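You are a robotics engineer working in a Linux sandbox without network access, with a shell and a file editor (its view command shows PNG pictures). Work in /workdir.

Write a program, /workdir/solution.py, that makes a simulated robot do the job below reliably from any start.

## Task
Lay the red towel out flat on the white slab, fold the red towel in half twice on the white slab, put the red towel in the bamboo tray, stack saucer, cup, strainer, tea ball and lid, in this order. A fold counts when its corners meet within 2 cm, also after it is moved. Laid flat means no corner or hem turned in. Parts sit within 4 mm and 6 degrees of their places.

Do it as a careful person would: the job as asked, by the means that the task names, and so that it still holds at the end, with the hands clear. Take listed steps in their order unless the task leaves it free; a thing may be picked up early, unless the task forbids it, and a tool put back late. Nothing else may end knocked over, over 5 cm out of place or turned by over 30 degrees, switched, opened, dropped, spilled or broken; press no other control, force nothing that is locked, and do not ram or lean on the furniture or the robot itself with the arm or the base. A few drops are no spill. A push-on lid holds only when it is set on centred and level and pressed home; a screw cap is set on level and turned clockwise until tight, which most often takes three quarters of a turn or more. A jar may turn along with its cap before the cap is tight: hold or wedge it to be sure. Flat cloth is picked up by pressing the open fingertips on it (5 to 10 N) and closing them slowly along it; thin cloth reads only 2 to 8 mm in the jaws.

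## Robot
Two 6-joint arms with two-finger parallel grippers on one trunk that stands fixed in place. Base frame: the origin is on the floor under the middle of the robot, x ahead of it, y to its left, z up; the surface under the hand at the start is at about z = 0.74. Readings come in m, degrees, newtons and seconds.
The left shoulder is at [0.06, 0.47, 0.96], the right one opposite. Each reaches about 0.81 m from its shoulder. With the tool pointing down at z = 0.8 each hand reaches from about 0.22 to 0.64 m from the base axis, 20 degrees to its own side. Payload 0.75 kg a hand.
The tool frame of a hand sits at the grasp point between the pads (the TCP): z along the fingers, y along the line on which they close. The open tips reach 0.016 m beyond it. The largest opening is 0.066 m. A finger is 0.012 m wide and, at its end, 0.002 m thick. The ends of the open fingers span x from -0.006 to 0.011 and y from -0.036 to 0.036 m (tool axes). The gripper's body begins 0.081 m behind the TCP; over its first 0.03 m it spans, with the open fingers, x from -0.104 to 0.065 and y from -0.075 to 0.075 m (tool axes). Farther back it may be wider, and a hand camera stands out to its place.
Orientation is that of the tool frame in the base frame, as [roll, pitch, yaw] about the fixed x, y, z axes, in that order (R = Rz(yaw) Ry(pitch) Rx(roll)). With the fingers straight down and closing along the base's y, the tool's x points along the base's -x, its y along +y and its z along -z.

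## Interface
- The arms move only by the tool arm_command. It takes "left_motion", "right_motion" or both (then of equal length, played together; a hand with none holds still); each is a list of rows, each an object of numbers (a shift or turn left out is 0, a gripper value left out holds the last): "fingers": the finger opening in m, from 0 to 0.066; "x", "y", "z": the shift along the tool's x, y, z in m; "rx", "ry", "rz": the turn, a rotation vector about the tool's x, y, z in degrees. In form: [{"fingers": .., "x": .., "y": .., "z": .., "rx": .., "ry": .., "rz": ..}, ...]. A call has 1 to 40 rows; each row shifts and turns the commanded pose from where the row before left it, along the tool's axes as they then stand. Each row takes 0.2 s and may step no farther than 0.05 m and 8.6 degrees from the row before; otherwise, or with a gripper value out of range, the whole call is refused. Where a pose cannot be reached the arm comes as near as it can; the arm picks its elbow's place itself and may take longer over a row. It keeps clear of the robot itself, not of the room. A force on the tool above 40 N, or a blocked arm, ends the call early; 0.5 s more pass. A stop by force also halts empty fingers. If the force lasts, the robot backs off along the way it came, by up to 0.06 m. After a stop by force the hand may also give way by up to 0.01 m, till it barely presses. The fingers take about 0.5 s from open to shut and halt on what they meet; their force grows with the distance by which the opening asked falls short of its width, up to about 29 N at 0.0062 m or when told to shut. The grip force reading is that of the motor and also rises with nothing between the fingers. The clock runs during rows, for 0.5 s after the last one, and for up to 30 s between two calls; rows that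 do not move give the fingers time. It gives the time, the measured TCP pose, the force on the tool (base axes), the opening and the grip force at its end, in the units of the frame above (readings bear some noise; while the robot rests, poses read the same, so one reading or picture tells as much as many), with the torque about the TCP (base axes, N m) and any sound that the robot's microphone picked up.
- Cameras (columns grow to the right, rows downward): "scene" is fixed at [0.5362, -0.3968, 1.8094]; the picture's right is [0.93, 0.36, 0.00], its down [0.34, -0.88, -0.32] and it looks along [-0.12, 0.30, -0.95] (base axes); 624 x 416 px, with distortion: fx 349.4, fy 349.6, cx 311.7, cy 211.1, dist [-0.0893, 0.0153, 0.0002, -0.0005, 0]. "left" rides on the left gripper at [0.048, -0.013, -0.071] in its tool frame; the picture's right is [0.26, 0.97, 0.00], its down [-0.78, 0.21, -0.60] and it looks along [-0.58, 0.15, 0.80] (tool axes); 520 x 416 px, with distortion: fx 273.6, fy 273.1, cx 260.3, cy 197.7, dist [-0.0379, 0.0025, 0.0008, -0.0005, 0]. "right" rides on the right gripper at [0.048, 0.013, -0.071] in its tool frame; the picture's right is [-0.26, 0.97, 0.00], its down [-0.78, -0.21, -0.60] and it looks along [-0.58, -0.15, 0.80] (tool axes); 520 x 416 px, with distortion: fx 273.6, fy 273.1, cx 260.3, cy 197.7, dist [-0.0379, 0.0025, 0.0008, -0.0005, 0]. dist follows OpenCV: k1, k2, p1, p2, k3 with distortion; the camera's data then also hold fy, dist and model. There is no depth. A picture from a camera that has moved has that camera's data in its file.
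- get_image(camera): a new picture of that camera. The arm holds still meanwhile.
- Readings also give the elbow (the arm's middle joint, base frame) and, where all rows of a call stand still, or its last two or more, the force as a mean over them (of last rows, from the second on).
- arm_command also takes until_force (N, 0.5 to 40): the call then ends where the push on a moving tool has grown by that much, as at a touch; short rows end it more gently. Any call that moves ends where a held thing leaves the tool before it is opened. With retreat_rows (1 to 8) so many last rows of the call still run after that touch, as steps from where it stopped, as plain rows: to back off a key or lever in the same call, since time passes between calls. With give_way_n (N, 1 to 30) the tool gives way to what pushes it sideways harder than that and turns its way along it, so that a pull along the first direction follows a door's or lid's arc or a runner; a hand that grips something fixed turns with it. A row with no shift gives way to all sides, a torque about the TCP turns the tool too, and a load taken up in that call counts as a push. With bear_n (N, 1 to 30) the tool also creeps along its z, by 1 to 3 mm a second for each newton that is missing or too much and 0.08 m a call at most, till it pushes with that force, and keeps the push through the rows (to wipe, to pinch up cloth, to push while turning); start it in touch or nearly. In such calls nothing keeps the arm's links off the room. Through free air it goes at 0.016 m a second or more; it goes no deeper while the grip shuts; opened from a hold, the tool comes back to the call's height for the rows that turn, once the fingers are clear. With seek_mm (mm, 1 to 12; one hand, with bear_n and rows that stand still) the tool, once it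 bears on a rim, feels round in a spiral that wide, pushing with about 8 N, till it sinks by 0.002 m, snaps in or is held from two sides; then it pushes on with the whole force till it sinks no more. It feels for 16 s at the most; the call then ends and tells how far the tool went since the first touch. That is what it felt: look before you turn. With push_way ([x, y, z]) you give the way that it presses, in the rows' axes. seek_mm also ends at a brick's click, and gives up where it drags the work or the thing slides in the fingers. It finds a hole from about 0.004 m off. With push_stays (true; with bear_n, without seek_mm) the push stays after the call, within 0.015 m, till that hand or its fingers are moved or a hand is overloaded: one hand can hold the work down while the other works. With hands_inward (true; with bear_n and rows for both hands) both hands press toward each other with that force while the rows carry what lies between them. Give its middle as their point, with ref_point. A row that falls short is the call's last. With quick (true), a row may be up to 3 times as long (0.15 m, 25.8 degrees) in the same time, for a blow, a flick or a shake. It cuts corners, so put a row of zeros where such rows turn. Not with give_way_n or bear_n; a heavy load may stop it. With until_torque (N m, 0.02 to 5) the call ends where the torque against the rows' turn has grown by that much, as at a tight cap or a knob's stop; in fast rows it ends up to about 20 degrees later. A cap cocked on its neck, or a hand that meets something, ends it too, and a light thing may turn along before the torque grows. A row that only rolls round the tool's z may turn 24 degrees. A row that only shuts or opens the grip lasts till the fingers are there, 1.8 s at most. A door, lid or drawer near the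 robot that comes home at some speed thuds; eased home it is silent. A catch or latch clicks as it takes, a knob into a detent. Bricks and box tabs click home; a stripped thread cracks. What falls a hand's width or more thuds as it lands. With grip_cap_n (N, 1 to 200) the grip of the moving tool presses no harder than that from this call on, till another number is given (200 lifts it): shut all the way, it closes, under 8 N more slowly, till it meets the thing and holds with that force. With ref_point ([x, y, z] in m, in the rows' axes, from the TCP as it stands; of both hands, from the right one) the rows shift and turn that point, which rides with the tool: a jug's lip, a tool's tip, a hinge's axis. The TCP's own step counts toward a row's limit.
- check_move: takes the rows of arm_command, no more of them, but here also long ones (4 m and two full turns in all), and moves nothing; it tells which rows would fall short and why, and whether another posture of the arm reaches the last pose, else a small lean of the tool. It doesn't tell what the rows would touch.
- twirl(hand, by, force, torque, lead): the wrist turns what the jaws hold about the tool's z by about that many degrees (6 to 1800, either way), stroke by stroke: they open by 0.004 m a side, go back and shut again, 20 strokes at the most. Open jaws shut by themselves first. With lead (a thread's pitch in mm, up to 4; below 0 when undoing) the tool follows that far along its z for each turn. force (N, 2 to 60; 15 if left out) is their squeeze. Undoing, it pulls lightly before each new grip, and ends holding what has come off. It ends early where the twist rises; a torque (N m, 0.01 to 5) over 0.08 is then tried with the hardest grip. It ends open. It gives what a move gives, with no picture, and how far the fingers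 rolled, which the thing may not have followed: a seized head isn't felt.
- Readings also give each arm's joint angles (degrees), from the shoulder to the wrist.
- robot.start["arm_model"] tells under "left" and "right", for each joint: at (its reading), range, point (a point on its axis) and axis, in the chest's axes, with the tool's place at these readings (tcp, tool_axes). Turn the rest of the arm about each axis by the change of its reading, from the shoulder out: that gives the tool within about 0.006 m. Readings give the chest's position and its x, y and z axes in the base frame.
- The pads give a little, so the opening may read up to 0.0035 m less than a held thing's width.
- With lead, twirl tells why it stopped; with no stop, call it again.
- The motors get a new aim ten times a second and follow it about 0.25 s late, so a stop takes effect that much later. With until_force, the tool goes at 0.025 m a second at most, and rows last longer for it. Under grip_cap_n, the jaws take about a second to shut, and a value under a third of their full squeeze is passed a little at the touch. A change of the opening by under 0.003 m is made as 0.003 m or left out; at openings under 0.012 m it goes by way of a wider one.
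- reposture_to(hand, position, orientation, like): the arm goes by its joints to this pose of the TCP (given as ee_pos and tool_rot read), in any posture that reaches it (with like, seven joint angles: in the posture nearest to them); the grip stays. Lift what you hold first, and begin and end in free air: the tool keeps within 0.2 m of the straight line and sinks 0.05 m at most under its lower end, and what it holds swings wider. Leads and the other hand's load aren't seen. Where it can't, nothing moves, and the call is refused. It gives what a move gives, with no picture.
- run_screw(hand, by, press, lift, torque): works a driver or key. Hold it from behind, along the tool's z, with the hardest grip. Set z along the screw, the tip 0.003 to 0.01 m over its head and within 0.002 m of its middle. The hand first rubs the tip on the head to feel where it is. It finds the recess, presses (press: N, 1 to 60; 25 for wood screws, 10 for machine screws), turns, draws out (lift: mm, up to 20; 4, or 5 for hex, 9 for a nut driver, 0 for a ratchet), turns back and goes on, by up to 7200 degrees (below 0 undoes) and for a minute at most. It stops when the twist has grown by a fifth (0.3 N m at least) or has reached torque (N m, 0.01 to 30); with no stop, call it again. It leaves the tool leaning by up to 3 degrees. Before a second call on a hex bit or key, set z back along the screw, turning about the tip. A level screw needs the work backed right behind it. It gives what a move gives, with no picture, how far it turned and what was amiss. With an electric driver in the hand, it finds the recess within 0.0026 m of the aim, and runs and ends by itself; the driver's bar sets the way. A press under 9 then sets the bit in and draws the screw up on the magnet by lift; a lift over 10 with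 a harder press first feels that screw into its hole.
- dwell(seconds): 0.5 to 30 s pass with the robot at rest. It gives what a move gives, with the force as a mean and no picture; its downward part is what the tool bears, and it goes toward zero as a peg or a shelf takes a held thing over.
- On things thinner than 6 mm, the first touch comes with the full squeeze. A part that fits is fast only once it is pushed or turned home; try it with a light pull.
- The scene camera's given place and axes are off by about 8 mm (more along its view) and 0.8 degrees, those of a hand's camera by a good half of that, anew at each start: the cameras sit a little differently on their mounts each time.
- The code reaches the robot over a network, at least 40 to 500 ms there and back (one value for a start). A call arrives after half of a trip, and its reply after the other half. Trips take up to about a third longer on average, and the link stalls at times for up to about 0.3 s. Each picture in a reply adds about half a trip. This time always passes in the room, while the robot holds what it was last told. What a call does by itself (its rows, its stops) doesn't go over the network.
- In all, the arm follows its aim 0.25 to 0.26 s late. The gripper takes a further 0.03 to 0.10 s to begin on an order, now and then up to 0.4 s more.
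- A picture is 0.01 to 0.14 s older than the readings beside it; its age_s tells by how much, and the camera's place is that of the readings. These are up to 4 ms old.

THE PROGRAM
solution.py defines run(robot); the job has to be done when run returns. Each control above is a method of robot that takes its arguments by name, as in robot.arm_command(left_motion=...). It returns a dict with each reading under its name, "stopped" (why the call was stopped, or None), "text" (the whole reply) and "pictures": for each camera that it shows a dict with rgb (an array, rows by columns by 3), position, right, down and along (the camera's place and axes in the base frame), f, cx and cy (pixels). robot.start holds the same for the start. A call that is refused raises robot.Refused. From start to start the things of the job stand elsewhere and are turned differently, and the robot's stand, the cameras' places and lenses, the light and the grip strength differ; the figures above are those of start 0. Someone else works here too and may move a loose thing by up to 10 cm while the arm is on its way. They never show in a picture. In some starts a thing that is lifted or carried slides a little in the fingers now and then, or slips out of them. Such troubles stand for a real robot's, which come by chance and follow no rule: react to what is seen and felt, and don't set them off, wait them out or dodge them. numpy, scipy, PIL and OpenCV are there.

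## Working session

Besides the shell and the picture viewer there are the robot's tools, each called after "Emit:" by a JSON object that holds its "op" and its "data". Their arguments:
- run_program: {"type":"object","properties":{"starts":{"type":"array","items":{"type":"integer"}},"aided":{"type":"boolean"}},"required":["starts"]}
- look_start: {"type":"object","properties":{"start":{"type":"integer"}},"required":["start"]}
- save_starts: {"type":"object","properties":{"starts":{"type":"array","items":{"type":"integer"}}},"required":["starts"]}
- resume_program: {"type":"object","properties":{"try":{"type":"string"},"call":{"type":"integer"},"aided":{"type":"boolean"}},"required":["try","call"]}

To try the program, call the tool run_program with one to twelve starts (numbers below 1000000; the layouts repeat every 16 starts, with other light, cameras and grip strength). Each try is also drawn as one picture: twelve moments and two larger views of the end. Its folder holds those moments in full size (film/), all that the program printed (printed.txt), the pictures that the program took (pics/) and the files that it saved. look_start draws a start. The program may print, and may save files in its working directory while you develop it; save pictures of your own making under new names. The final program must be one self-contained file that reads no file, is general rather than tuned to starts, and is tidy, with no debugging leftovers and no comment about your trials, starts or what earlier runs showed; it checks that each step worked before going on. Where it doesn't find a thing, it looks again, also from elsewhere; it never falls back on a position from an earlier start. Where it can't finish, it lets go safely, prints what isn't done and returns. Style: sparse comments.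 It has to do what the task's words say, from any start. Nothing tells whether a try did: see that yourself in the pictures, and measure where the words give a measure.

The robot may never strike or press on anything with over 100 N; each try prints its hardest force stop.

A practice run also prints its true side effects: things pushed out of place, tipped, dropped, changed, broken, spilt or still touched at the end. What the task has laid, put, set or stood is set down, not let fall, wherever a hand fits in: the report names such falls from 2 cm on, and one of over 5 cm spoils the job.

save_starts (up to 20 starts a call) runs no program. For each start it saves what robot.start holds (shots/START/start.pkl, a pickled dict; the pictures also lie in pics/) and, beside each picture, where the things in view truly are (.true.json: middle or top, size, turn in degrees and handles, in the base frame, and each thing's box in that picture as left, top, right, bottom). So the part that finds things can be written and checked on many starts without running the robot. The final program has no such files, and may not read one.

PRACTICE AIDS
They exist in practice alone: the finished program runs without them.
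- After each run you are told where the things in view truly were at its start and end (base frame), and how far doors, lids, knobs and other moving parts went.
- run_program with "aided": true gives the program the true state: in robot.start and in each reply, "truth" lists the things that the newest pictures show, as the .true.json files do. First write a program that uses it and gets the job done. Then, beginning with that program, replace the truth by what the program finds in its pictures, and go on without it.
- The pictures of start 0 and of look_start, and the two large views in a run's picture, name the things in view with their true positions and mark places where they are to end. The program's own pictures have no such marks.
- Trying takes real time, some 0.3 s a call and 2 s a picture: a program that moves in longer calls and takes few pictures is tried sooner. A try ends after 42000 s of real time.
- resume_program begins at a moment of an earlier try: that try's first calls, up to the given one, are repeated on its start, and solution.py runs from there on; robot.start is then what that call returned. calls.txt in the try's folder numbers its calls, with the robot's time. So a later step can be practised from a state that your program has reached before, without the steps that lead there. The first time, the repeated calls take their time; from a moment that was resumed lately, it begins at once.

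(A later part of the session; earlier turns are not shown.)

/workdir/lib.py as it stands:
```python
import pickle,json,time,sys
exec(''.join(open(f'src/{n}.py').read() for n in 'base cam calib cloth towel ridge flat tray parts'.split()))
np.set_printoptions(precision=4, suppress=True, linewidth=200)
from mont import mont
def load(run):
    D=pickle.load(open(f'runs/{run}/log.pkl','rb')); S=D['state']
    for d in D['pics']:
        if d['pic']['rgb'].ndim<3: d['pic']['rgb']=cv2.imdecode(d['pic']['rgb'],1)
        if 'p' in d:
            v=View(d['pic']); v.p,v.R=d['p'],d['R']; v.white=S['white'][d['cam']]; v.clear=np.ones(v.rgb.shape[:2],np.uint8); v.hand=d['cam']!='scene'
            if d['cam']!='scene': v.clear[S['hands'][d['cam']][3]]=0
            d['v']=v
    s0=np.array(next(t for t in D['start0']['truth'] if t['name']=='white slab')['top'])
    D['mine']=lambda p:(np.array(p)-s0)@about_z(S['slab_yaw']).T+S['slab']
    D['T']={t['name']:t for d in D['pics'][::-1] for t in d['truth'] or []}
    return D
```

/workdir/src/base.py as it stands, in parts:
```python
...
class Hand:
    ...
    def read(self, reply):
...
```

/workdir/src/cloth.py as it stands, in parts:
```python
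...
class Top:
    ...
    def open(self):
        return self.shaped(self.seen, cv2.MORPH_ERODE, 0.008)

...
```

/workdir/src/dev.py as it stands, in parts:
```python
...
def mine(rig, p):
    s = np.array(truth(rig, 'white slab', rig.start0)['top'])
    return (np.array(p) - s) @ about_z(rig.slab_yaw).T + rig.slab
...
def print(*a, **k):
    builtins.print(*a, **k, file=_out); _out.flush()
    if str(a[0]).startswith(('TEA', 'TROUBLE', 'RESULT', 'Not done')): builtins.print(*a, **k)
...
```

```bash
cd /workdir && cat src/ridge.py src/towel.py; cat q15.py
```

```text
# ---------------------------------------------------------------- lifting the towel by a line

ROLL = 36.0
PRESS = 4.5


class Ridge:
    """A line of the towel across the heading yaw, which each hand pinches up at its place to the left of the middle."""

    def __init__(self, rig, middle, yaw, places, lean=0.0):
        self.rig, self.middle, self.yaw, self.places = rig, at(middle, rig.table), yaw, places
        self.tools = {}
        for h, left in places.items():
            inward = -np.copysign(90, left - 0.001)
            tilt = h.tilt_for(self.middle + left * direction(yaw + 90), yaw + inward, lean)
            self.tools[h] = tool(inward, 20 if tilt is None else tilt)

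    def poses(self, ahead, height, roll=0.0):
        """The jaws stand across the line, and the fingers point back by roll."""
        poses = {}
        for h, left in self.places.items():
            p = self.middle + ahead * direction(self.yaw) + left * direction(self.yaw + 90) + height * UP
            poses[h] = p, h.ease(p, about_z(np.radians(self.yaw)) @ about_y(np.radians(roll)) @ self.tools[h], 2)
        return poses

    def move(self, path, **options):
        """Along a path of (way ahead, height, roll, gap). Cloth that shifts in the jaws may stop a call."""
        for _ in range(4):
            if self.rig.go({h: [(*self.poses(*point[:3])[h], point[3]) for point in path] for h in self.places}, **options):
                break
            path = path[min(np.argmin([abs(point[3] - h.gap) for point in path]) for h in self.places):]

    def lead(self, path, step=0.014, **options):
        draw(self.rig, [self.poses(*point) for point in path], step=step, **options)

    def land(self, gap, floor):
        self.move([(0, height, 0, gap) for height in (0.07, 0.025)])
        self.move([(0, floor + 0.01, 0, gap)], step=0.006)
        self.rig.settle(list(self.places), 0.0015, height=0.005)
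        self.move([(0, floor, 0, gap)], step=0.005, free=False)
        for h in self.places: print('   down', h.name, ((h.tip - h.goal[0]) @ about_z(np.radians(self.yaw)) * 1000).round(1), 'tilt %.0f' % np.degrees(np.arccos(-h.pose[1][2, 2]))) #D

    def shut(self, floor, press=2.0):
        self.move([(0, floor, 0, 0)] * 2, press=press, grip_cap_n=200)
        print('   shut', [(h.gap, h.grip) for h in self.places]) #D
        squeeze(self.rig, list(self.places))
        self.show('pinched', []); print('   grip', [h.grip for h in self.places]) #D

    def pinch(self, gap, floor, press=PRESS):
        """Gathers the cloth that lies in this gap."""
        self.land(gap, floor)
        self.move([(0, floor, 0, w) for w in (gap, *np.arange(gap, 0.016, -0.0053), 0.014)], press=press)
        self.shut(floor, min(press, 2))

    def pinch_both(self, floor):
        """Pinches up two layers. The jaws close slowly while the cloth slides sideways, so the table can't hold the lower one back."""
        self.land(0.045, floor)
        self.rig.look(self.rig.right, 'seg') #D
        goals, start, aside = {h: [] for h in self.places}, self.middle, direction(self.yaw - 90)
        for row, way in enumerate(np.r_[0, np.linspace(0, 0.052, 13)]):
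            self.middle = start + way * aside
            for h, pose in self.poses(0, floor).items():
                goals[h].append((*pose, 0.045 if row < 3 else 0.014))
        self.rig.go(goals, press=8, slant=0.2 * aside, grip_cap_n=7)
        print('   drifted', [(h.gap, h.force[2], ((h.tip - self.poses(0, floor)[h][0]) @ about_z(np.radians(self.yaw)) * 1000).round(1)) for h in self.places]) #D
        self.move([(0, floor, 0, 0.014)] * 2, press=PRESS)
        self.shut(floor)
        self.rig.look(self.rig.right, 'seg') #D
        return all(least < h.gap < 0.006 for h, least in zip(self.places, (0.0025, 0.00345)))

    def spread(self, gap, floor, press=PRESS):
        """Undoes a pinch."""
        self.move([(0, floor, 0, w) for w in np.linspace(0.014, gap, 7)], press=press)
        self.move([(0, height, 0, gap) for height in (0.025, 0.07)], step=0.012)

    def take(self, floor=0.001):
        """Pinches up a single layer and draws it taut."""
        for _ in range(3):
            self.pinch(0.047, floor)
            if all(0.0007 < h.gap < 0.0052 for h in self.places):
                return self.tighten(0.006)
            self.spread(0.047, floor)
        raise Slip

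    def peel(self, floor):
        """Pinches up the top layer of folded cloth: under a light touch the lower ones stay. True if that worked."""
        for _ in range(3):
            self.pinch(0.047, floor, 1.0)
            gaps = [h.gap for h in self.places]
            if 0.0007 < min(gaps) and max(gaps) < 0.0028:
                return True
            self.spread(0.047, floor, 2.0)
            floor += 0.0015 * (max(gaps) >= 0.0028) - 0.0025 * (min(gaps) <= 0.0007)
            self.tighten(-0.012 * (max(gaps) >= 0.0028))
        return False

    def tighten(self, by):
        self.places = {h: left - by * h.side for h, left in self.places.items()}

    def hang(self, length, roll=0.0):
        """Lifts the ridge backward, which drags the front half clear of the table without curling it."""
        self.lead([(-back * length, up * length, back * roll) for back, up in ((0.06, 0.2), (0.27, 0.5), (0.54, 0.75), (0.77, 0.9), (0.85, 1.15))])

    def lay(self, end, yaw, length, rolls, low=0.006):
        """Lays the hanging cloth down, so fast at first that it streams behind and lands with its hems trailing."""
        self.middle, self.yaw = at(end, self.rig.table), yaw
        back, height = -0.125 - 0.9 * length, 0.012 + 1.12 * length
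        swing = [(back + 0.12, height - 0.058, rolls[1]), (back + 0.215, 0.84 * length - 0.063, rolls[2])]
        self.lead([(back, height + rise, rolls[0]) for rise in (0.01, 0)], 0.02, rest=3)
        self.show('hang', []); t = self.rig.last['clock'] #D
        self.lead(swing, 0.15, turn=25, quick=True)
        print('   flung %.1f' % (self.rig.last['clock'] - t)); self.show('touch', []) #D
        self.lead(np.linspace(swing[1], [0, low, rolls[3]], 4)[1:], 0.016)

    def steer(self, end, yaw, heights, roll):
        """Draws the ridge along the table to end, turning it to this heading on the way."""
        path = []
        for self.middle, self.yaw, height in zip(*(np.linspace(a, b, len(heights) + 1)[1:] for a, b in ((self.middle, end), (self.yaw, yaw))), heights):
            path.append(self.poses(0, height, roll))
        draw(self.rig, path, step=0.012, turn=4, free=False)

    def wheel(self, pivot, yaw, height):
        """Draws the ridge round a point (behind it, to its left) to this heading."""
        arm, path = np.array([pivot[0], -pivot[1], 0]), []
        centre = self.middle - about_z(np.radians(self.yaw)) @ arm
        for self.yaw in np.linspace(self.yaw, yaw, 6)[1:]:
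            self.middle = centre + about_z(np.radians(self.yaw)) @ arm
            path.append(self.poses(0, height))
        draw(self.rig, path, step=0.012, turn=4, free=False)

    def release(self):
        self.move([astride(out, 0.006 + rise, gap) for gap, out, rise in
                   ((0.012, 0, 0), (0.03, 0, 0), (0.03, 0.018, 0.002), (0.03, 0.036, 0.01), (0.03, 0.042, 0.06))], step=0.01, free=False)

    def leave_standing(self):
        self.move([(gap / 2, 0.014, 0, gap) for gap in (0.012, 0.03, 0.05)] + [(0.025, 0.08, 0, 0.05)], step=0.012, free=False)

    def show(self, tag, hands=True): #D
        layers(self.rig, tag, self.middle, self.yaw) #D
        for h in (self.places if hands is True else hands): self.rig.look(h, tag) #D


def across(rig, left, right):
    """The ridge between these points of the short edges."""
    middle, yaw, width = edge_between(left, right)
    return Ridge(rig, middle, yaw + 180, {h: (0.027 - width / 2) * h.side for h in rig.hands})


def astride(ahead, height, gap):
    """The rolled jaws with their lower fingertip there."""
    return ahead - np.cos(np.radians(ROLL)) * gap / 2, height + np.sin(np.radians(ROLL)) * gap / 2, ROLL, gap


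# ---------------------------------------------------------------- handling the towel

BITE = 0.022        # how far inside a corner the fingers close


def holds(h):
    return 0.0007 < h.gap < 0.016


def other(rig, h):
    return rig.right if h is rig.left else rig.left


def nearer_hand(rig, p):
    return min(rig.hands, key=lambda h: dist(h.shoulder, p))


def nearest_x(rig):
    return max(rig.slab[0] - 0.2, 0.245)


def has_room(rig, points):
    """Whether a hand there keeps clear of the robot's stand and the tea things."""
    return (points[..., 0] > nearest_x(rig) - 0.015) & (points[..., 1] < rig.border - 0.03)


def carry(h, p, tilt=0.0, yaw=None):
    p = np.array(p, float)
    return p, h.lean(p, yaw, tilt)


def draw(rig, path, **options):
    """Moves hands that hold the towel through these poses. Raises Slip if one loses it."""
    for _ in range(3):
        played = rig.go({h: [poses[h] for poses in path] for h in path[0]}, **options)
        if not all(holds(h) for h in path[0]):
            print('   SLIP', [(h.gap, h.tip) for h in path[0]]) #D
            raise Slip
        if played:
            break
        path = path[int(np.argmin([sum(np.linalg.norm(h.tip - poses[h][0]) for h in poses) for poses in path])):]


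def with_towel(top):
    if not list(top.outlines()):
        raise Trouble('the towel was not found')
    return top


def overview(rig, height=0.001):
    top = Top(rig.look(), rig.slab + [0, -0.1, height], 0.56, 0.002)
    top.seen[int(top.pixels(rig.slab + [0.31, 0, 0])[1]):] = False      # beyond the table
    return with_towel(top)


def stand_back(rig, height=0.001):
    """An overview with the hands out of the way. Notes how far the tea things reach onto the slab."""
    park(rig)
    top = overview(rig, height)
    dark = (top.rgb[..., 0] < 0.6) & top.seen & ~top.shaped(top.cloth, cv2.MORPH_DILATE, 0.012)
    slab = cv2.fillConvexPoly(np.zeros(dark.shape, np.uint8), top.pixels(rectangle(rig.slab, rig.slab_yaw, SLAB, 0)).astype(np.int32), 1)
    patches, count = ndimage.label(top.shaped(dark & (slab > 0), cv2.MORPH_OPEN, 0.014))
    spans = [top.places(np.argwhere(patches == k + 1)[:, ::-1])[:, 1] - rig.slab[1] for k in range(count)]
    rig.border = rig.slab[1] + max(min([0.24] + [y.min() for y in spans if y.max() > 0.235]), 0.12)
    return top


def facing(h, p, distance=0.12):
    """A pose from which the open fingers point at p."""
    tools = [tool(h.bearing(p), tilt) for tilt in sorted(range(-40, 60, 2), key=abs)]
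    R = next((R for R in tools if h.reaches(p - distance * R[:, 2], R, 4)), None)
    if R is None:
        raise Slip
    return p - distance * R[:, 2], R, OPEN


def hover(rig, spots):
    """A close view of each hand's spot."""
    rig.go({h: facing(h, at(p, rig.table)) for h, p in spots.items()})
    return {h: Top(rig.look(h), at(p, rig.table + 0.001), 0.15, 0.001) for h, p in spots.items()}


def squeeze(rig, hands):
    """Jaws that meet soft cloth early stop with little force; shut anew, they press it flat."""
    for _ in range(2):
        weak = [h for h in hands if holds(h) and h.grip < 12]
        if weak:
            rig.go({h: (None, None, h.gap + 0.003) for h in weak}, free=False)
            rig.go({h: (None, None, 0) for h in weak}, rest=1, free=False)


def pinch(rig, poses, force=1.0):
    """Gathers the cloth with the fingertips on the table, and eases off to shut them."""
    rig.go({h: [(p + 0.05 * UP, R, OPEN), (p + 0.012 * UP, R)] for h, (p, R) in poses.items()})
    rig.settle(poses, 0.002)
    rig.go({h: (p - 0.002 * UP, R) for h, (p, R) in poses.items()}, step=0.005, free=False)
    down = {h: h.aim for h in poses}
    e1 = {h: h.tip - poses[h][0] for h in poses} #D
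    for _ in range(3):
        rows = int(max(h.gap for h in poses) / 0.009) + 1
        if rig.send({h: [(h.pushing(down[h], -force * UP), w) for w in [None, *np.linspace(h.gap, 0.014, rows + 1)[1:]]] for h in poses}, free=False):
            break
    for _ in range(3):
        if rig.send({h: [(down[h], 0)] * 2 for h in poses}, free=False):
            break
    g0 = {h: (h.gap, h.grip) for h in poses} #D
    squeeze(rig, poses)
    for h in poses: print('  pinch', h.name, poses[h][0][:2], 'tilt %.0f' % np.degrees(np.arccos(-poses[h][1][2, 2])), 'down', (e1[h] * 1000).round(1), 'shut', ((h.tip - poses[h][0]) * 1000).round(1), 'gap', h.gap, h.grip, g0[h], 't', rig.last['clock']) #D
    return all(holds(h) for h in poses)


def let_go(rig, hands):
    rig.go({h: [(None, None, max(h.gap, 0.012)), (None, None, max(h.gap, 0.024)), (h.tip + 0.05 * UP,),
                (*carry(h, at(h.tip, max(h.tip[2] + 0.05, rig.table + 0.12))), OPEN)] for h in hands}, step=0.02)


def put_down(rig):
    """Draws what the hands hold down onto the table and lets go."""
    holding = [h for h in rig.hands if holds(h)]
    for hands in [h for h in rig.hands if h not in holding], holding:
        if hands and hands is holding and hands[0].tip[2] > rig.table + 0.04:
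            middle = np.mean([h.tip for h in hands], 0)
            end = at([0.3 if middle[0] > 0.42 else 0.5, 0.06 * sum(h.side for h in hands) - 0.02], rig.table + 0.03)
            rig.go({h: (h.tip + end - middle,) for h in hands}, step=0.02, free=False)
        if hands:
            rig.fingers(hands, 0.03)
            rig.go({h: (at(h.tip, max(h.tip[2], rig.table + 0.14)),) for h in hands})
            park(rig, hands)


def slide(rig, start, goal, spots, stretch_by=0.0):
    """Moves the towel from start to goal (centre, heading) under fingertips pressed on each hand's spot (ahead, left)."""
    def poses(share, height):
        centre, yaw = (a + share * (b - a) for a, b in zip(start, goal))
        taut = 1 + stretch_by * share
        places = {h: at(centre + ahead * direction(yaw) + taut * left * direction(yaw + 90), rig.table + height) for h, (ahead, left) in spots.items()}
        return {h: (p, h.ease(p, tool(yaw - (start[1] + goal[1]) / 2 - 45 * h.side), 1), 0.03) for h, p in places.items()}

    for height in (0.08, 0.015):
        rig.go(poses(0, height))
    rig.go(poses(0, -0.004), step=0.006, free=False)
    rig.go({h: [poses(share, -0.004)[h] for share in (0.33, 0.67, 1)] for h in spots}, step=0.01, free=False)
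    rig.go(poses(1, 0.06), step=0.015)


def pull(rig, sheet, shift):
    """Draws the spread towel along the table by its leading side. Gives it as it lies then."""
    centre, spot = sheet.corners.mean(0), unit(at(shift, 0)) * [0.07, 0.15, 0]
    slide(rig, (centre, 0.0), (centre + shift + 0.008 * unit(shift), 0.0), {nearer_hand(rig, centre + spot + shift): spot[:2]})
    return Sheet(stand_back(rig))


def turn_strip(rig, strip, centre, yaw):
    """Slides the towel that is folded once there, and draws it smooth on the way. Gives it as it lies then."""
    out = 0.13 - np.clip(strip.waist[1] + 0.006, 0, 0.04) / 2
    slide(rig, (strip.middle, strip.yaw), (centre, yaw), {h: (0, out * h.side) for h in rig.hands}, 0.135 / out - 1)
    return Sheet(stand_back(rig, 0.004), STRIP, yaw)
exec(open('lib.py').read())
S=pickle.load(open('surveys.pkl','rb'))
class R: pass
ss=[int(a) for a in sys.argv[1:]] or sorted(S)
def one(s):
    D=S[s]
    for d in D['pics']: d['pic']['rgb']=cv2.imdecode(d['pic']['rgb'],1)
    r=R(); r.start=D['start0']; rig=Rig(r); H={h.name:h for h in rig.hands}
    try: calibrate(rig,View(D['pics'][0]['pic']),[(View(d['pic'],H[d['cam']]),d['q'][d['cam']]) for d in D['pics'][1:13]])
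    except Trouble as e: return (s,'FAIL',e)
    T=D['state']; n=rig.report[2]
    return (s, None if T['slab'] is None else ((rig.slab-T['slab'])*1000).round(1).tolist(), sum(n[1:13:2]),sum(n[2:13:2]),round(float(np.median(abs(rig.report[1]))),2),
      [rig.white[h].round().tolist() for h in rig.white] if T['slab'] is None else round(float(max(abs(rig.white[h]/T['white'][h.name if h else 'scene']-1).max() for h in rig.white)),3), [int(h.fingers.sum()/100) for h in rig.hands])
from multiprocessing import Pool
with Pool(2) as P:
    for o in P.imap(one,ss): print(*o,flush=True)
```

```bash
cd /workdir && cat src/tea.py
```

```text
# ---------------------------------------------------------------- stacking the tea things

OVERVIEWS = [(0.25, 0.3, 0), (0.42, 0.24, 0), (0.4, 0.42, -30), (0.27, 0.16, 0), (0.5, 0.36, 0), (0.28, 0.44, 0)]
STAND = (0.185, 0.095)      # front of the robot's platform, and its top over the table


def hide(view, points):
    pixels = view.pixels(points)
    pixels = pixels[pixels[:, 0] > -1e3]
    if len(pixels) > 2:
        cv2.fillConvexPoly(view.clear, cv2.convexHull(pixels.round().astype(np.int32)), 0)


def look_past(rig, h):
    """A view with the fingers masked as they stand, and with them what they hold, which is measured anew."""
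    view = rig.look(h)
    tip, R = h.pose
    ends = np.array([[(x, y, z) for x in xs for y in (-0.001, thick)] for xs, thick, z in (((-0.007, 0.007), 0.003, 0.001), ((-0.028, 0.024), 0.034, -0.07))])
    view.clear[:] = 1
    for side in (-1, 1):
        hide(view, tip + (np.linspace(*ends, 15).reshape(-1, 3) + [0, h.gap / 2, 0]) * [1, side, 1] @ R.T)
    if h.load:
        part, foot, axis = h.load[0], tip + R @ h.load[1], R @ h.load[2]
        if part is not BALL:
            fits = [fit_rings([view], part, foot, axis, *doubt) for doubt in ((0.004, 0.0015, 0.2), (0.01, 0.004, 8.0))]
            fit = fits[int(np.nan_to_num(fits[1][2]) > np.nan_to_num(fits[0][2]) + 0.15)]
            if np.linalg.norm(fit[0] - foot) > 0.0025 or fit is fits[1] or not fit[2] > 0.55: print('   in hand', ((fit[0] - foot) * 1000).round(1), np.degrees(fit[1] - axis).round(1), np.round([f[2] for f in fits], 2), h.gap, off_truth(rig, part, *fit[:2])) #D
            if fit[2] > 0.5:
                foot, axis = fit[:2]
                h.load = (part, R.T @ (foot - tip), R.T @ axis)
        hide(view, np.concatenate([foot + z * axis + (part.radius + 0.001) * ROUND @ upright(axis).T for z in (0, part.rings[0, 1])]))
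    return view


def room(rig, h, tip, R, gap, but):
    """Least distance from the hand in this pose to the tea things, the table and the robot's platform."""
    centres, radii = h.balls(tip, R, gap)
    gaps = [np.hypot(np.maximum(centres[:, 0] - STAND[0], 0), np.maximum(centres[:, 2] - rig.table - STAND[1], 0)) - radii,
            (centres[:, 2] - radii - rig.table - BOARD_TOP)[radii > 0.012]]
    for part in PARTS:
        if part.foot is not None and part not in but:
            aside = np.linalg.norm(centres[:, :2] - part.foot[:2], axis=1) - part.radius
            gaps.append(np.hypot(np.maximum(aside, 0), np.maximum(centres[:, 2] - part.foot[2] - part.height, 0)) - radii)
    return float(np.concatenate(gaps).min())


def under(part):
    return [part] + (under(part.base) if part.base else [])


def seat_of(part):
    return at(part.base.foot, SAUCER.foot[2] + sum(p.seat for p in under(part)))


def gripping(part, foot, axis, yaw, tilt):
    R = upright(axis) @ tool(yaw, tilt)
    return foot + part.grip[1] * axis + part.grip[2] * R[:, 2], R


def opening(part):
    return min(OPEN, part.grip[0] + 0.02)


def plan_grip(rig, h, part):
    """Yaw and tilt of the grip, and the yaw at the stack, that leave the most room and are nearest to upright."""
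    def best_yaw(foot, axis, tilt, but):
        ways = []
        for off in range(-90, 91, 15):
            tip, R = gripping(part, foot, axis, h.bearing(foot) + off, tilt)
            poses = [tip, tip + 0.03 * UP + 0.02 * R[:, 0], tip + 0.06 * UP]
            if all(h.reaches(p, R, 1.5) for p in poses):
                free = min(room(rig, h, p, R, opening(part), but) for p in poses)
                ways.append((min(free, 0.012) + min(free, 0.002) * 4 - 4e-5 * abs(off), h.bearing(foot) + off))
        return max(ways, default=(-1, 0))

    plans = []
    for tilt in range(-9, 50, 3):
        (a, yaw), (b, yaw_there) = best_yaw(part.foot, part.axis, tilt, under(part) if stacked(part, 0.03) else [part]), best_yaw(seat_of(part), UP, tilt, under(part))
        plans.append((a + b - 2e-4 * abs(tilt), yaw, tilt, yaw_there))
    if max(plans)[0] < 0:
        raise Trouble(f'the {part.name} cannot be gripped where it is')
    return max(plans)[1:]


def stacked(part, within):
    return part.base is not None and part.base.foot is not None and dist(part.foot, part.base.foot) < within


def seated(part, within):
    return stacked(part, within) and part.axis[2] > np.cos(np.radians(5)) and abs(part.foot[2] - seat_of(part)[2]) < 0.0035


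def has(h, part):
    return -0.0055 < h.gap - part.grip[0] < 0.0025


def move(rig, h, path, **options):
    """Raises Slip if the hand loses its load on the way."""
    for _ in range(2):
        played = rig.go({h: path}, **options)
        if h.load and not has(h, h.load[0]):
            raise Slip
        if played or not h.load:
            break
        path = path[-2:]


def travel(rig, h, tip, R):
    """Up, across over the tea things, and down. A load stays as low as it can."""
    now, R_now = h.goal
    gap, floor, clearance = (None, 0.015, np.linalg.norm(h.load[1]) + 0.02) if h.load else (OPEN, 0.08, 0.03)
    passed = [p for p in PARTS if p.foot is not None and min(dist(p.foot, q) for q in np.linspace(now, tip, 20)) < p.radius + 0.065]
    height = max([p.foot[2] + p.height for p in passed] + [rig.table + floor]) + clearance
    if dist(now, tip) < 0.04 and np.linalg.norm(turn_between(R_now, R)) < 0.3:
        move(rig, h, [(tip, R, gap)], step=0.02, rest=1)
    else:
        move(rig, h, [(at(now, max(now[2], height)), None, gap), (at(tip, max(tip[2], height)), R), (tip, R)], step=0.025, rest=1)


def likeliest(rig, views, part, centre, half, in_turn=True):
    """The part's foot: on the table or the board, clear of the others, or in its seat if that is ready."""
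    taken = [(p.foot, p.radius) for p in PARTS if p.foot is not None and p is not part]
    found = [spot(views, part, centre, (rig.table, rig.table + BOARD_TOP), taken, half)]
    if in_turn and part.base:
        foot, score = spot(views, part, seat_of(part), [seat_of(part)[2]], (), 0.07)
        found += [(foot, score)] * (foot is not None and dist(foot, seat_of(part)) < 0.025)
    if in_turn: print('   spot', part.name, found) #D
    return max(found, key=lambda f: f[1])[0]


def search(rig, h, parts, views=3):
    """Finds these parts in pictures from above."""
    seen = []
    for x, y, yaw in OVERVIEWS[:views]:
        travel(rig, h, np.array([x, y, rig.table + 0.3]), tool(yaw))
        seen.append(look_past(rig, h))
    for part in parts:
        part.foot, part.axis = None, UP
    for part in sorted(parts, key=[SAUCER, CUP, LID, STRAINER, BALL].index):
        part.foot = likeliest(rig, seen, part, (0.5, 0.3), 0.34, len(parts) == 1)


def inspect(rig, h, part, R=None):
    """A close look at the part where it was last seen. Gives the view if it is there, and updates its pose."""
    for again in range(2):
        inside = part is BALL and stacked(part, 0.02)
        top = part.foot + (STRAINER.height if inside else part.height) * UP
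        R = h.lean(top + 0.05 * UP) if R is None else R
        if h.load:
            tip = top + R @ [0.025, 0.08, -0.12]
        else:
            tip = top + R @ ([0.03, 0, -0.12] if part is SAUCER else [0, 0, -0.085] if inside else [0.012, 0, -0.07])
        travel(rig, h, at(tip, max(tip[2], rig.table + 0.18 * bool(h.load))), R)
        view = look_past(rig, h)
        if inside:
            part.foot = ball_in(view, seat_of(part))
            if part.foot is not None: print('   ball', ((part.foot - seat_of(part)) * 1000).round(1), off_truth(rig, part, part.foot, UP)) #D
            return None if part.foot is None else view
        levels = [seat_of(part)[2]] if stacked(part, 0.012) else sorted([rig.table, rig.table + BOARD_TOP], key=lambda z: abs(z - part.foot[2]))
        if part is BALL:
            levels = [rig.table + BOARD_TOP * on_board(view, part.foot)]
        foot, axis, support = measure([view], part, part.foot, levels[:1] if h.load and not again else levels)
        if not support > 0.75 or stacked(part, 0.02): print('   see', part.name, foot, 'tilt %.0f support %.2f' % (np.degrees(np.arccos(axis[2])), support), off_truth(rig, part, foot, axis)) #D
        if support > 0.58:
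            if not (h.load and dist(foot, part.foot) < 0.003):
                part.foot, part.axis = foot, axis
            return view
        guess = likeliest(rig, [view], part, part.foot, 0.15)
        if guess is None or dist(guess, part.foot) < 0.005:
            return None
        part.foot, part.axis = guess, UP


def locate(rig, h, part, R=None):
    for views in (0, 3, 6):
        if views:
            search(rig, h, [part], views)
        view = part.foot is not None and inspect(rig, h, part, R)
        if view:
            return view
    raise Trouble(f'the {part.name} was not found')


def pick(rig, h, part):
    """Grips and lifts the part, and gives the yaw for the hand at the stack; None if it has to be tried again."""
    yaw, tilt, yaw_there = plan_grip(rig, h, part)
    tip, R = gripping(part, part.foot, part.axis, yaw, tilt)
    wide = part.grip[0] > 0.05
    back = 0.02 * wide * unit(R[:, 0] - R[:, 0] @ part.axis * part.axis)
    travel(rig, h, tip + back + (part.height - part.grip[1] + part.grip[2] + 0.02) * part.axis, R)
    foot, _, support = fit_rings([look_past(rig, h)], part, part.foot, part.axis, 0.006, 0.0004, 0.4)
    if not support > 0.5:
        print('   above', ((foot - part.foot) * 1000).round(1), round(support, 2)) #D
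        return None
    tip = gripping(part, foot, part.axis, yaw, tilt)[0]
    rig.go({h: [(None, None, opening(part)), (tip + back, R)]}, step=0.008)
    if wide:
        rig.settle([h], 0.001, 4, 0.002)
        rig.go({h: (tip, R)}, step=0.006)
    rig.settle([h], 0.0015, 5, 0.001 if part is BALL else 0.002)
    rig.settle([h], 0.0022, 8, 0.0016 if part is BALL else 0.0025)
    e = h.tip - tip #D
    rig.fingers([h], 0, grip_cap_n=part.grip[3])
    print('   at grip', (e * 1000).round(1), 'tilt', tilt, 'gap', h.gap, rig.last[h.name + '_grip_force']) #D
    if not has(h, part):
        rig.fingers([h], opening(part))
        rig.go({h: (h.goal[0] + 0.05 * UP,)}, step=0.012)
        return None
    tip, R = h.pose
    pad = R.T @ (foot + part.grip[1] * part.axis - tip) * [1, 0, 1]
    h.load = (part, pad - part.grip[1] * R.T @ part.axis, R.T @ part.axis)
    part.home = foot
    move(rig, h, [(h.goal[0] + 0.03 * UP,)], step=0.01)
    part.foot = None
    return yaw_there


def holding(h, target, yaw):
    """The pose that holds the load level with its foot at target."""
    level = upright(h.goal[1] @ h.load[2]).T @ h.goal[1]
    R = about_z(np.radians(yaw + 90 - heading(level[:, 1]))) @ level
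    return target - R @ h.load[1], R


def place(rig, h, yaw, bias):
    """Lets the held part go just over its seat."""
    part = h.load[0]
    base, mouth = part.base, part.base.height - part.seat

    def over(height):
        return holding(h, seat_of(part) + bias + height * UP, yaw)

    for k in range(4):
        known = base.foot
        from_afar = k or part is not CUP and dist(h.tip, known) > 0.015
        if from_afar:
            locate(rig, h, base, over(0)[1])
        if dist(base.foot, known) > 0.003:
            print('   base moved', ((base.foot - known) * 1000).round(1)) #D
            yaw = yaw + h.bearing(base.foot) - h.bearing(known)
            for p in under(base)[1:]:
                p.foot = p.foot + at(base.foot - known, 0)
        travel(rig, h, *over(mouth + 0.012))
        foot, _, support = fit_rings([look_past(rig, h)], SAUCER, SAUCER.foot, UP, 0.004, 0.0004, 0.4)
        print('   low', ((foot - SAUCER.foot) * 1000).round(1), round(support, 2)) #D
        if support > 0.6 and dist(foot, SAUCER.foot) < 0.0025 or from_afar and not support < 0.15:
            break
        move(rig, h, [(h.goal[0] + 0.04 * UP,)])
    move(rig, h, [over(mouth + 0.004)], step=0.006)
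    rig.settle([h], 0.001, 5, 0.002)
    tip, R = over(0.004 if part is LID else 0.003)
    rim = seat_of(part)[2] + mouth
    tip[2] = {BALL: rim - 0.0125 + 0.012 * abs(R[2, 0]), STRAINER: rim + 0.002 + 0.006 * abs(R[2, 0])}.get(part, tip[2])
    move(rig, h, [(tip, R)], step=0.006)
    rig.settle([h], 0.0008 if part is CUP else 0.0012, 8, 0.002)
    rig.settle([h], 0.002, 6, 0.003)
    print('   down', ((h.tip - over(0)[0]) * 1000).round(1), h.force) #D
    rig.look(h, 'down') #D
    rig.fingers([h], min(OPEN, part.grip[0] + (0.0025 if part is BALL else 0.012)))
    if part is BALL:
        rig.fingers([h], 0.02)
    h.load, part.foot, part.axis = None, seat_of(part), UP
    rig.go({h: (tip + 0.04 * UP,)}, step=0.008)


def set_down(rig, h, spot):
    part = h.load[0]
    travel(rig, h, *holding(h, spot + 0.02 * UP, h.bearing(spot)))
    move(rig, h, [holding(h, spot + 0.001 * UP, h.bearing(spot))], step=0.006)
    rig.settle([h], 0.003, 4, 0.001)
    rig.fingers([h], min(part.grip[0] + 0.014, OPEN))
    h.load, part.foot = None, spot
    rig.go({h: (h.goal[0] + 0.04 * UP,)}, step=0.01)


def stack(rig):
    h = rig.left
    if not CUP.placed:
        search(rig, h, PARTS)
        locate(rig, h, SAUCER)
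    vacant = []
    for part in [p for p in PARTS[1:] if not p.placed]:
        print(part.name, rig.last['clock']) #D
        inward = at(SAUCER.foot - part.base.foot, 0)
        bias = unit(inward) * min(np.linalg.norm(inward), 0.001) * (part is STRAINER)
        for k in range(8):
            view = locate(rig, h, part)
            if part is CUP and stacked(CUP, 0.02):
                foot, _, support = fit_rings([view], SAUCER, SAUCER.foot, UP, 0.005, 0.0004, 0.4)
                SAUCER.foot = foot if support > 0.5 else SAUCER.foot
                print('   cup off', ((CUP.foot - SAUCER.foot) * 1000).round(1), round(support, 2)) #D
                bias = bias - 0.7 * at(CUP.foot - SAUCER.foot, 0) * seated(CUP, 0.004)
            if seated(part, {CUP: 0.0016 if k < 3 else 0.0033, BALL: 0.012}.get(part, 0.004)):
                part.placed = True
                break
            vacant += [part.foot] * (part in (CUP, STRAINER))
            try:
                yaw = pick(rig, h, part)
                spots = [p for p in vacant if all(q.foot is None or dist(p, q.foot) > q.radius + 0.04 for q in PARTS)]
                if yaw is not None and part is BALL and spots:
                    vacant = []     # set down once, the ball rocks onto its flat side and later lands without a leap
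                    set_down(rig, h, min(spots, key=lambda p: dist(p, h.shoulder)))
                    rig.look(h, 'rest0') #D
                    rig.robot.dwell(seconds=20)
                elif yaw is not None:
                    place(rig, h, yaw, bias)
            except Slip:
                print('   SLIP', h.gap, h.tip) #D
                h.load, part.foot, part.axis = None, seat_of(part) if dist(h.tip, seat_of(part)) < 0.02 else None, UP
        else:
            raise Trouble(f'the {part.name} is not in its place')
```

```bash
cd /workdir && cat u3.py; python3 - <<'E'
import glob,re
for f in sorted(glob.glob('runs/1[6-8]*/mine.txt')):
    L=open(f).read().split('\n')
    for i,l in enumerate(L):
        if l.lstrip().startswith('down') and 'left' not in l and 'right' not in l and i>0 and any('entry' in x for x in L[max(0,i-6):i]):
            c=[j for j in range(i,min(i+14,len(L))) if L[j].startswith('CHECK')]
            if c: print(f.split('/')[1],L[c[0]][6:],'|',L[c[0]+1][:110])
E
```

```text
from ul import *
T=[];L=[]
for s in (200,208,209,207,210,203,201,206,205):
    r=Run('189s%d'%s); c=aside(r.rig)[0]
    for n,f in sorted(r.files.items()):
        if 'right' in f:
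            j=json.load(open(f[:-3]+'json'))
            if j['position'][1]<-0.38 and abs(j['right'][0])>0.7 and 1.0<j['position'][2]<1.12:
                v=r.view(n)
                if np.linalg.norm(r.rig.right.tip-c-[0.033,0.045,0.25])<0.04:
                    t=Top(v,c+0.012*UP,0.2,0.001); e=Sheet(t,PACKET,-95).excess; print(s,n,(e*1000).round().astype(int).tolist()); T.append((t,'%d %d'%(s,n)))
show(T,380,5)
161_start42 True [[5, 4, 4, 3], [4, 2, 2, 4]] | FOLD t=725 pairs 5 7 cross 10 5 all 10 [[-97, 62, 8], [-99, 66, 10], [-94, 67, 12], [-89, 68, 7]]
165_start44 False [[-14, -11, -7, -3], [5, 5, 5, 10]] | FOLD t=472 pairs 17 9 cross 9 6 all 17 [[-80, 74, 7], [-88, 64, 18], [-92, 67, 14], [-89, 72, 7]]
165_start45 True [[10, 10, 7, 4], [1, 5, 9, 13]] | FOLD t=847 pairs 6 5 cross 19 17 all 20 [[-89, 73, 7], [-88, 70, 12], [-100, 59, 16], [-103, 62, 13]]
165_start46 False [[9, 11, 12, 9], [2, 8, 13, 17]] | FOLD t=538 pairs 16 12 cross 23 2 all 23 [[-94, 74, 12], [-93, 59, 7], [-94, 58, 9], [-82, 55, 10]]
165_start47 True [[3, 1, 3, 5], [3, 2, 1, 3]] | FOLD t=582 pairs 2 9 cross 7 2 all 9 [[-100, 67, 10], [-100, 67, 12], [-100, 65, 13], [-94, 67, 7]]
165_start48 False [[13, 12, 9, 7], [-5, 0, 2, 2]] | FOLD t=886 pairs 7 10 cross 10 17 all 17 [[-101, 66, 9], [-100, 59, 7], [-85, 66, 7], [-92, 68, 13]]
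165_start49 True [[8, 6, 2, -2], [2, 3, 3, 5]] | FOLD t=556 pairs 6 11 cross 5 6 all 11 [[-101, 64, 10], [-95, 65, 10], [-90, 66, 7], [-98, 61, 12]]
165_start50 False [[5, 4, -38, -37], [-61, 6, 4, 5]] | FOLD t=454 pairs 13 10 cross 5 6 all 13 [[-81, 70, 7], [-81, 65, 19], [-86, 67, 17], [-85, 66, 7]]
165_start51 True [[8, 8, 7, 5], [3, 5, 3, 5]] | FOLD t=406 pairs 17 2 cross 10 15 all 17 [[-95, 65, 19], [-84, 68, 7], [-99, 64, 8], [-100, 65, 10]]
165_start52 True [[9, 7, 7, 5], [4, 2, 3, 6]] | FOLD t=707 pairs 5 17 cross 21 8 all 21 [[-100, 64, 7], [-100, 65, 12], [-96, 70, 16], [-83, 75, 7]]
165_start54 True [[2, 5, 5, 7], [3, 6, 7, 9]] | FOLD t=503 pairs 14 8 cross 3 7 all 14 [[-94, 68, 23], [-95, 63, 10], [-97, 63, 17], [-97, 69, 23]]
165_start55 False [[11, 13, 10, 4], [-6, 4, 4, 5]] | FOLD t=935 pairs 10 15 cross 24 21 all 30 [[-83, 67, 14], [-85, 75, 8], [-103, 68, 15], [-103, 54, 19]]
166_start62 False [[-17, -24, -28, -33], [-1, 3, 5, 6]] | FOLD t=842 pairs 9 13 cross 12 15 all 23 [[-120, 59, 24], [-114, 64, 20], [-110, 70, 7], [-111, 64, 18]]
170_start65 False [[-31, -34, -40, -47], [10, 8, 10, 10]] | FOLD t=455 pairs 12 2 cross 7 4 all 12 [[-110, 67, 12], [-120, 62, 7], [-117, 64, 9], [-117, 66, 10]]
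171_start65 True [[6, 5, 6, 6], [11, 8, 8, 6]] | FOLD t=454 pairs 5 3 cross 3 1 all 5 [[-95, 65, 12], [-96, 65, 7], [-95, 65, 8], [-97, 65, 10]]
172_start68 True [[8, 7, 6, -6], [6, 7, 6, 11]] | FOLD t=818 pairs 19 5 cross 6 15 all 19 [[-96, 63, 7], [-91, 66, 25], [-100, 60, 15], [-96, 62, 13]]
172_start69 True [[8, 8, 6, 0], [5, 4, 5, 4]] | FOLD t=546 pairs 5 4 cross 6 11 all 11 [[-95, 70, 10], [-91, 69, 7], [-102, 67, 8], [-99, 66, 10]]
172_start72 True [[4, 6, 7, 7], [6, 9, 13, 19]] | FOLD t=460 pairs 20 2 cross 19 5 all 20 [[-92, 77, 11], [-99, 59, 7], [-102, 63, 9], [-101, 61, 10]]
172_start74 True [[12, 10, 7, 14], [-2, 0, 3, 2]] | FOLD t=968 pairs 8 14 cross 14 22 all 22 [[-104, 60, 13], [-102, 56, 7], [-90, 74, 7], [-91, 65, 17]]
172_start75 True [[5, 7, 6, 7], [9, 4, 5, 6]] | FOLD t=635 pairs 3 7 cross 2 7 all 8 [[-96, 70, 14], [-96, 68, 12], [-92, 70, 7], [-94, 71, 14]]
172_start76 True [[4, 4, 4, 1], [4, 5, 8, 9]] | FOLD t=599 pairs 12 8 cross 5 6 all 13 [[-94, 66, 7], [-92, 70, 18], [-97, 68, 15], [-99, 64, 8]]
172_start77 True [[6, 5, 5, -5], [5, 7, 11, 17]] | FOLD t=492 pairs 10 20 cross 13 17 all 20 [[-95, 65, 20], [-98, 56, 24], [-94, 73, 23], [-93, 62, 7]]
172_start78 True [[7, 7, 6, -6], [5, 4, 4, 5]] | FOLD t=490 pairs 16 12 cross 2 5 all 16 [[-97, 68, 23], [-93, 68, 8], [-98, 70, 9], [-98, 68, 21]]
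172_start79 True [[9, 4, 3, 3], [-2, 3, 4, 3]] | FOLD t=699 pairs 6 14 cross 12 15 all 16 [[-97, 67, 7], [-97, 62, 10], [-91, 70, 20], [-87, 74, 7]]
173_start80 True [[5, 6, 7, 0], [6, 6, 5, 6]] | FOLD t=425 pairs 8 2 cross 3 4 all 8 [[-98, 65, 14], [-95, 66, 7], [-98, 65, 10], [-99, 66, 11]]
173_start82 True [[6, 6, 6, 5], [4, 5, 4, 5]] | FOLD t=420 pairs 11 12 cross 8 5 all 14 [[-92, 69, 7], [-90, 68, 18], [-95, 67, 18], [-99, 66, 7]]
173_start83 True [[3, 6, 5, -1], [7, 5, 6, 6]] | FOLD t=719 pairs 10 6 cross 9 3 all 10 [[-93, 67, 16], [-94, 64, 7], [-97, 62, 8], [-97, 69, 8]]
173_start85 True [[6, 5, 3, 3], [4, 6, 5, 2]] | FOLD t=1117 pairs 6 3 cross 6 1 all 6 [[-95, 66, 13], [-97, 67, 7], [-98, 67, 8], [-100, 67, 10]]
173_start87 True [[7, 6, 4, 0], [5, 5, 4, 5]] | FOLD t=490 pairs 7 3 cross 5 3 all 7 [[-92, 70, 7], [-95, 67, 12], [-97, 66, 10], [-95, 66, 8]]
174_start100 True [[4, 5, 5, -5], [9, 6, 8, 14]] | FOLD t=1086 pairs 11 14 cross 6 5 all 14 [[-94, 66, 24], [-96, 64, 13], [-95, 59, 14], [-98, 70, 23]]
174_start102 True [[3, 3, 4, 3], [7, 7, 8, 9]] | FOLD t=754 pairs 11 5 cross 6 4 all 11 [[-98, 70, 15], [-96, 62, 7], [-98, 65, 9], [-99, 70, 9]]
174_start103 True [[6, 5, 3, 2], [2, 4, 4, 4]] | FOLD t=2080 pairs 12 5 cross 8 6 all 12 [[-86, 73, 7], [-91, 70, 18], [-94, 69, 13], [-94, 71, 8]]
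174_start92 False [[2, 2, 1, -11], [-3, 5, 9, 12]] | FOLD t=612 pairs 4 13 cross 5 13 all 15 [[-98, 64, 9], [-99, 66, 12], [-89, 73, 16], [-94, 65, 7]]
174_start92 True [[11, 9, 8, -1], [5, 6, 5, 5]] | FOLD t=1630 pairs 15 17 cross 17 6 all 22 [[-95, 69, 17], [-83, 67, 8], [-89, 65, 9], [-103, 57, 7]]
174_start93 True [[11, 9, 7, 6], [8, 4, 4, 4]] | FOLD t=859 pairs 4 28 cross 37 15 all 37 [[-104, 48, 7], [-104, 51, 9], [-95, 56, 19], [-78, 74, 7]]
174_start94 False [[10, 6, -7, -18], [2, 5, 5, 9]] | FOLD t=2120 pairs 22 8 cross 12 9 all 22 [[-96, 66, 7], [-94, 64, 29], [-101, 65, 24], [-103, 64, 16]]
174_start96 True [[10, 8, 6, 5], [-1, 1, 1, 3]] | FOLD t=1774 pairs 5 9 cross 6 9 all 12 [[-101, 65, 13], [-100, 70, 13], [-93, 71, 7], [-95, 66, 14]]
174_start99 True [[9, 7, 3, -3], [4, 6, 5, 6]] | FOLD t=1713 pairs 12 6 cross 9 4 all 12 [[-96, 65, 18], [-93, 68, 7], [-96, 65, 8], [-101, 64, 11]]
177_start114 False [[5, 7, 6, 4, 4, 3, 2], [9, 10, 9, 12, 16, 16, 21]] | FOLD t=694 pairs 16 26 cross 7 19 all 32 [[-101, 60, 8], [-95, 73, 13], [-79, 80, 19], [-95, 64, 7]]
181_start108 True [[4, 4, 3, 3, 2, -3, -9], [2, 1, 2, 2, 2, 5, 5]] | FOLD t=853 pairs 14 18 cross 6 7 all 18 [[-98, 64, 8], [-98, 66, 22], [-92, 66, 25], [-93, 68, 7]]
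181_start116 True [[6, 5, 4, 4, 3, 2, 2], [2, 6, 6, 5, 5, 5, 6]] | FOLD t=693 pairs 14 13 cross 6 8 all 16 [[-92, 66, 7], [-88, 64, 20], [-96, 67, 21], [-98, 65, 8]]
181_start119 True [[8, 8, 8, 8, 7, 8, 4], [5, 6, 6, 6, 7, 7, 7]] | FOLD t=893 pairs 6 7 cross 4 1 all 7 [[-99, 67, 13], [-97, 64, 8], [-97, 63, 9], [-102, 67, 11]]
181_start121 True [[4, 4, 2, 2, 2, -4, -10], [8, 4, 2, 2, 1, 2, 1]] | FOLD t=1052 pairs 13 13 cross 3 5 all 14 [[-94, 71, 9], [-99, 65, 19], [-94, 64, 19], [-92, 70, 7]]
181_start123 False [[7, 4, -2, -7, -12, -16, -19], [4, 4, 4, 4, 4, 5, 6]] | FOLD t=529 pairs 11 5 cross 7 4 all 11 [[-104, 67, 17], [-99, 70, 8], [-102, 68, 10], [-107, 70, 11]]
181_start123 False [[3, 0, -6, -12, -15, -20, -19], [3, 6, 7, 6, 5, 5, 6]] | FOLD t=1553 pairs 11 10 cross 22 12 all 22 [[-98, 69, 11], [-98, 69, 22], [-107, 65, 28], [-107, 55, 25]]
181_start125 True [[6, 7, 5, 6, 5, 6, 3], [5, 6, 6, 7, 8, 10, 12]] | FOLD t=881 pairs 9 16 cross 5 14 all 17 [[-94, 61, 8], [-98, 69, 8], [-95, 71, 22], [-92, 66, 7]]
181_start126 True [[1, 3, 3, 4, 3, -3, -8], [3, 7, 5, 5, 6, 7, 7]] | FOLD t=1522 pairs 9 2 cross 10 3 all 10 [[-93, 71, 14], [-97, 66, 8], [-99, 64, 9], [-99, 64, 11]]
182_start123 True [[7, 7, 5, 4, -1, -7, -11], [5, 4, 4, 5, 4, 4, 3]] | FOLD t=553 pairs 8 5 cross 7 2 all 8 [[-99, 67, 15], [-98, 67, 7], [-99, 67, 9], [-103, 69, 10]]
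187_start123 True [[8, 8, 7, 4, -3, -9, -13], [7, 6, 6, 6, 6, 7, 5]] | FOLD t=570 pairs 10 4 cross 7 5 all 10 [[-100, 67, 16], [-95, 71, 8], [-100, 70, 10], [-104, 70, 11]]
188_start128 True [[9, 9, 8, 8, 7, 7, 6], [1, 1, 1, 1, 0, 1, 0]] | FOLD t=581 pairs 2 8 cross 6 7 all 9 [[-102, 65, 13], [-101, 65, 11], [-95, 67, 7], [-96, 64, 14]]
188_start129 True [[9, 9, 9, 8, 7, 7, 7], [6, 5, 5, 5, 5, 5, 4]] | FOLD t=676 pairs 11 3 cross 7 7 all 11 [[-97, 66, 17], [-92, 67, 7], [-97, 64, 9], [-99, 67, 10]]
188_start132 True [[9, 10, 8, 5, 6, 5, 4], [7, 2, 3, 4, 5, 8, 7]] | FOLD t=782 pairs 10 13 cross 2 12 all 13 [[-90, 70, 9], [-97, 64, 14], [-88, 69, 20], [-89, 70, 7]]
188_start134 True [[9, 7, 6, 7, 7, 7, 7], [3, 3, 3, 2, 2, 4, 4]] | FOLD t=916 pairs 5 9 cross 6 8 all 9 [[-101, 68, 11], [-102, 64, 10], [-94, 66, 9], [-99, 68, 17]]
188_start136 True [[8, 8, 8, 8, 7, 6, 5], [2, 3, 6, 7, 8, 8, 8]] | FOLD t=554 pairs 9 6 cross 7 5 all 10 [[-99, 67, 15], [-95, 70, 7], [-100, 69, 9], [-102, 63, 10]]
188_start137 True [[7, 6, 6, 7, 7, 6, 6], [7, 4, 4, 4, 5, 8, 10]] | FOLD t=794 pairs 12 5 cross 13 3 all 13 [[-90, 69, 15], [-96, 62, 7], [-99, 62, 8], [-101, 67, 9]]
```

```bash
cd /workdir && time timeout 120 python3 u3.py
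```

```text
200 2224 [[9, 10, 8, 7, 7, 4, 4], [3, 4, 7, 7, 10, 14, 14]]
208 670 [[12, 13, 12, 10, 8, 6, 4], [2, 4, 5, 6, 4, 9, 11]]
209 1512 [[13, 12, 10, 8, 8, 7, 7], [7, 5, 4, 4, 6, 9, 12]]
207 432 [[9, 8, 7, 6, 4, 3, 2], [3, 3, 5, 5, 5, 6, 6]]
210 536 [[7, 8, 6, 5, 3, 3, 3], [3, 2, 4, 4, 4, 5, 6]]
203 655 [[8, 7, 5, 4, 5, 6, 6], [0, 1, 3, 4, 4, 5, 7]]
201 669 [[7, 7, 6, 7, 7, 4, 4], [4, 1, 1, 2, 1, 3, 5]]
206 1184 [[11, 9, 7, 7, 7, 5, 6], [4, 2, 2, 1, 1, 2, 3]]
205 497 [[9, 11, 11, 11, 10, 7, 6], [10, 15, 19, 18, 14, 14, 13]]
real	0m18.360s
user	0m26.883s
sys	0m0.460s
```

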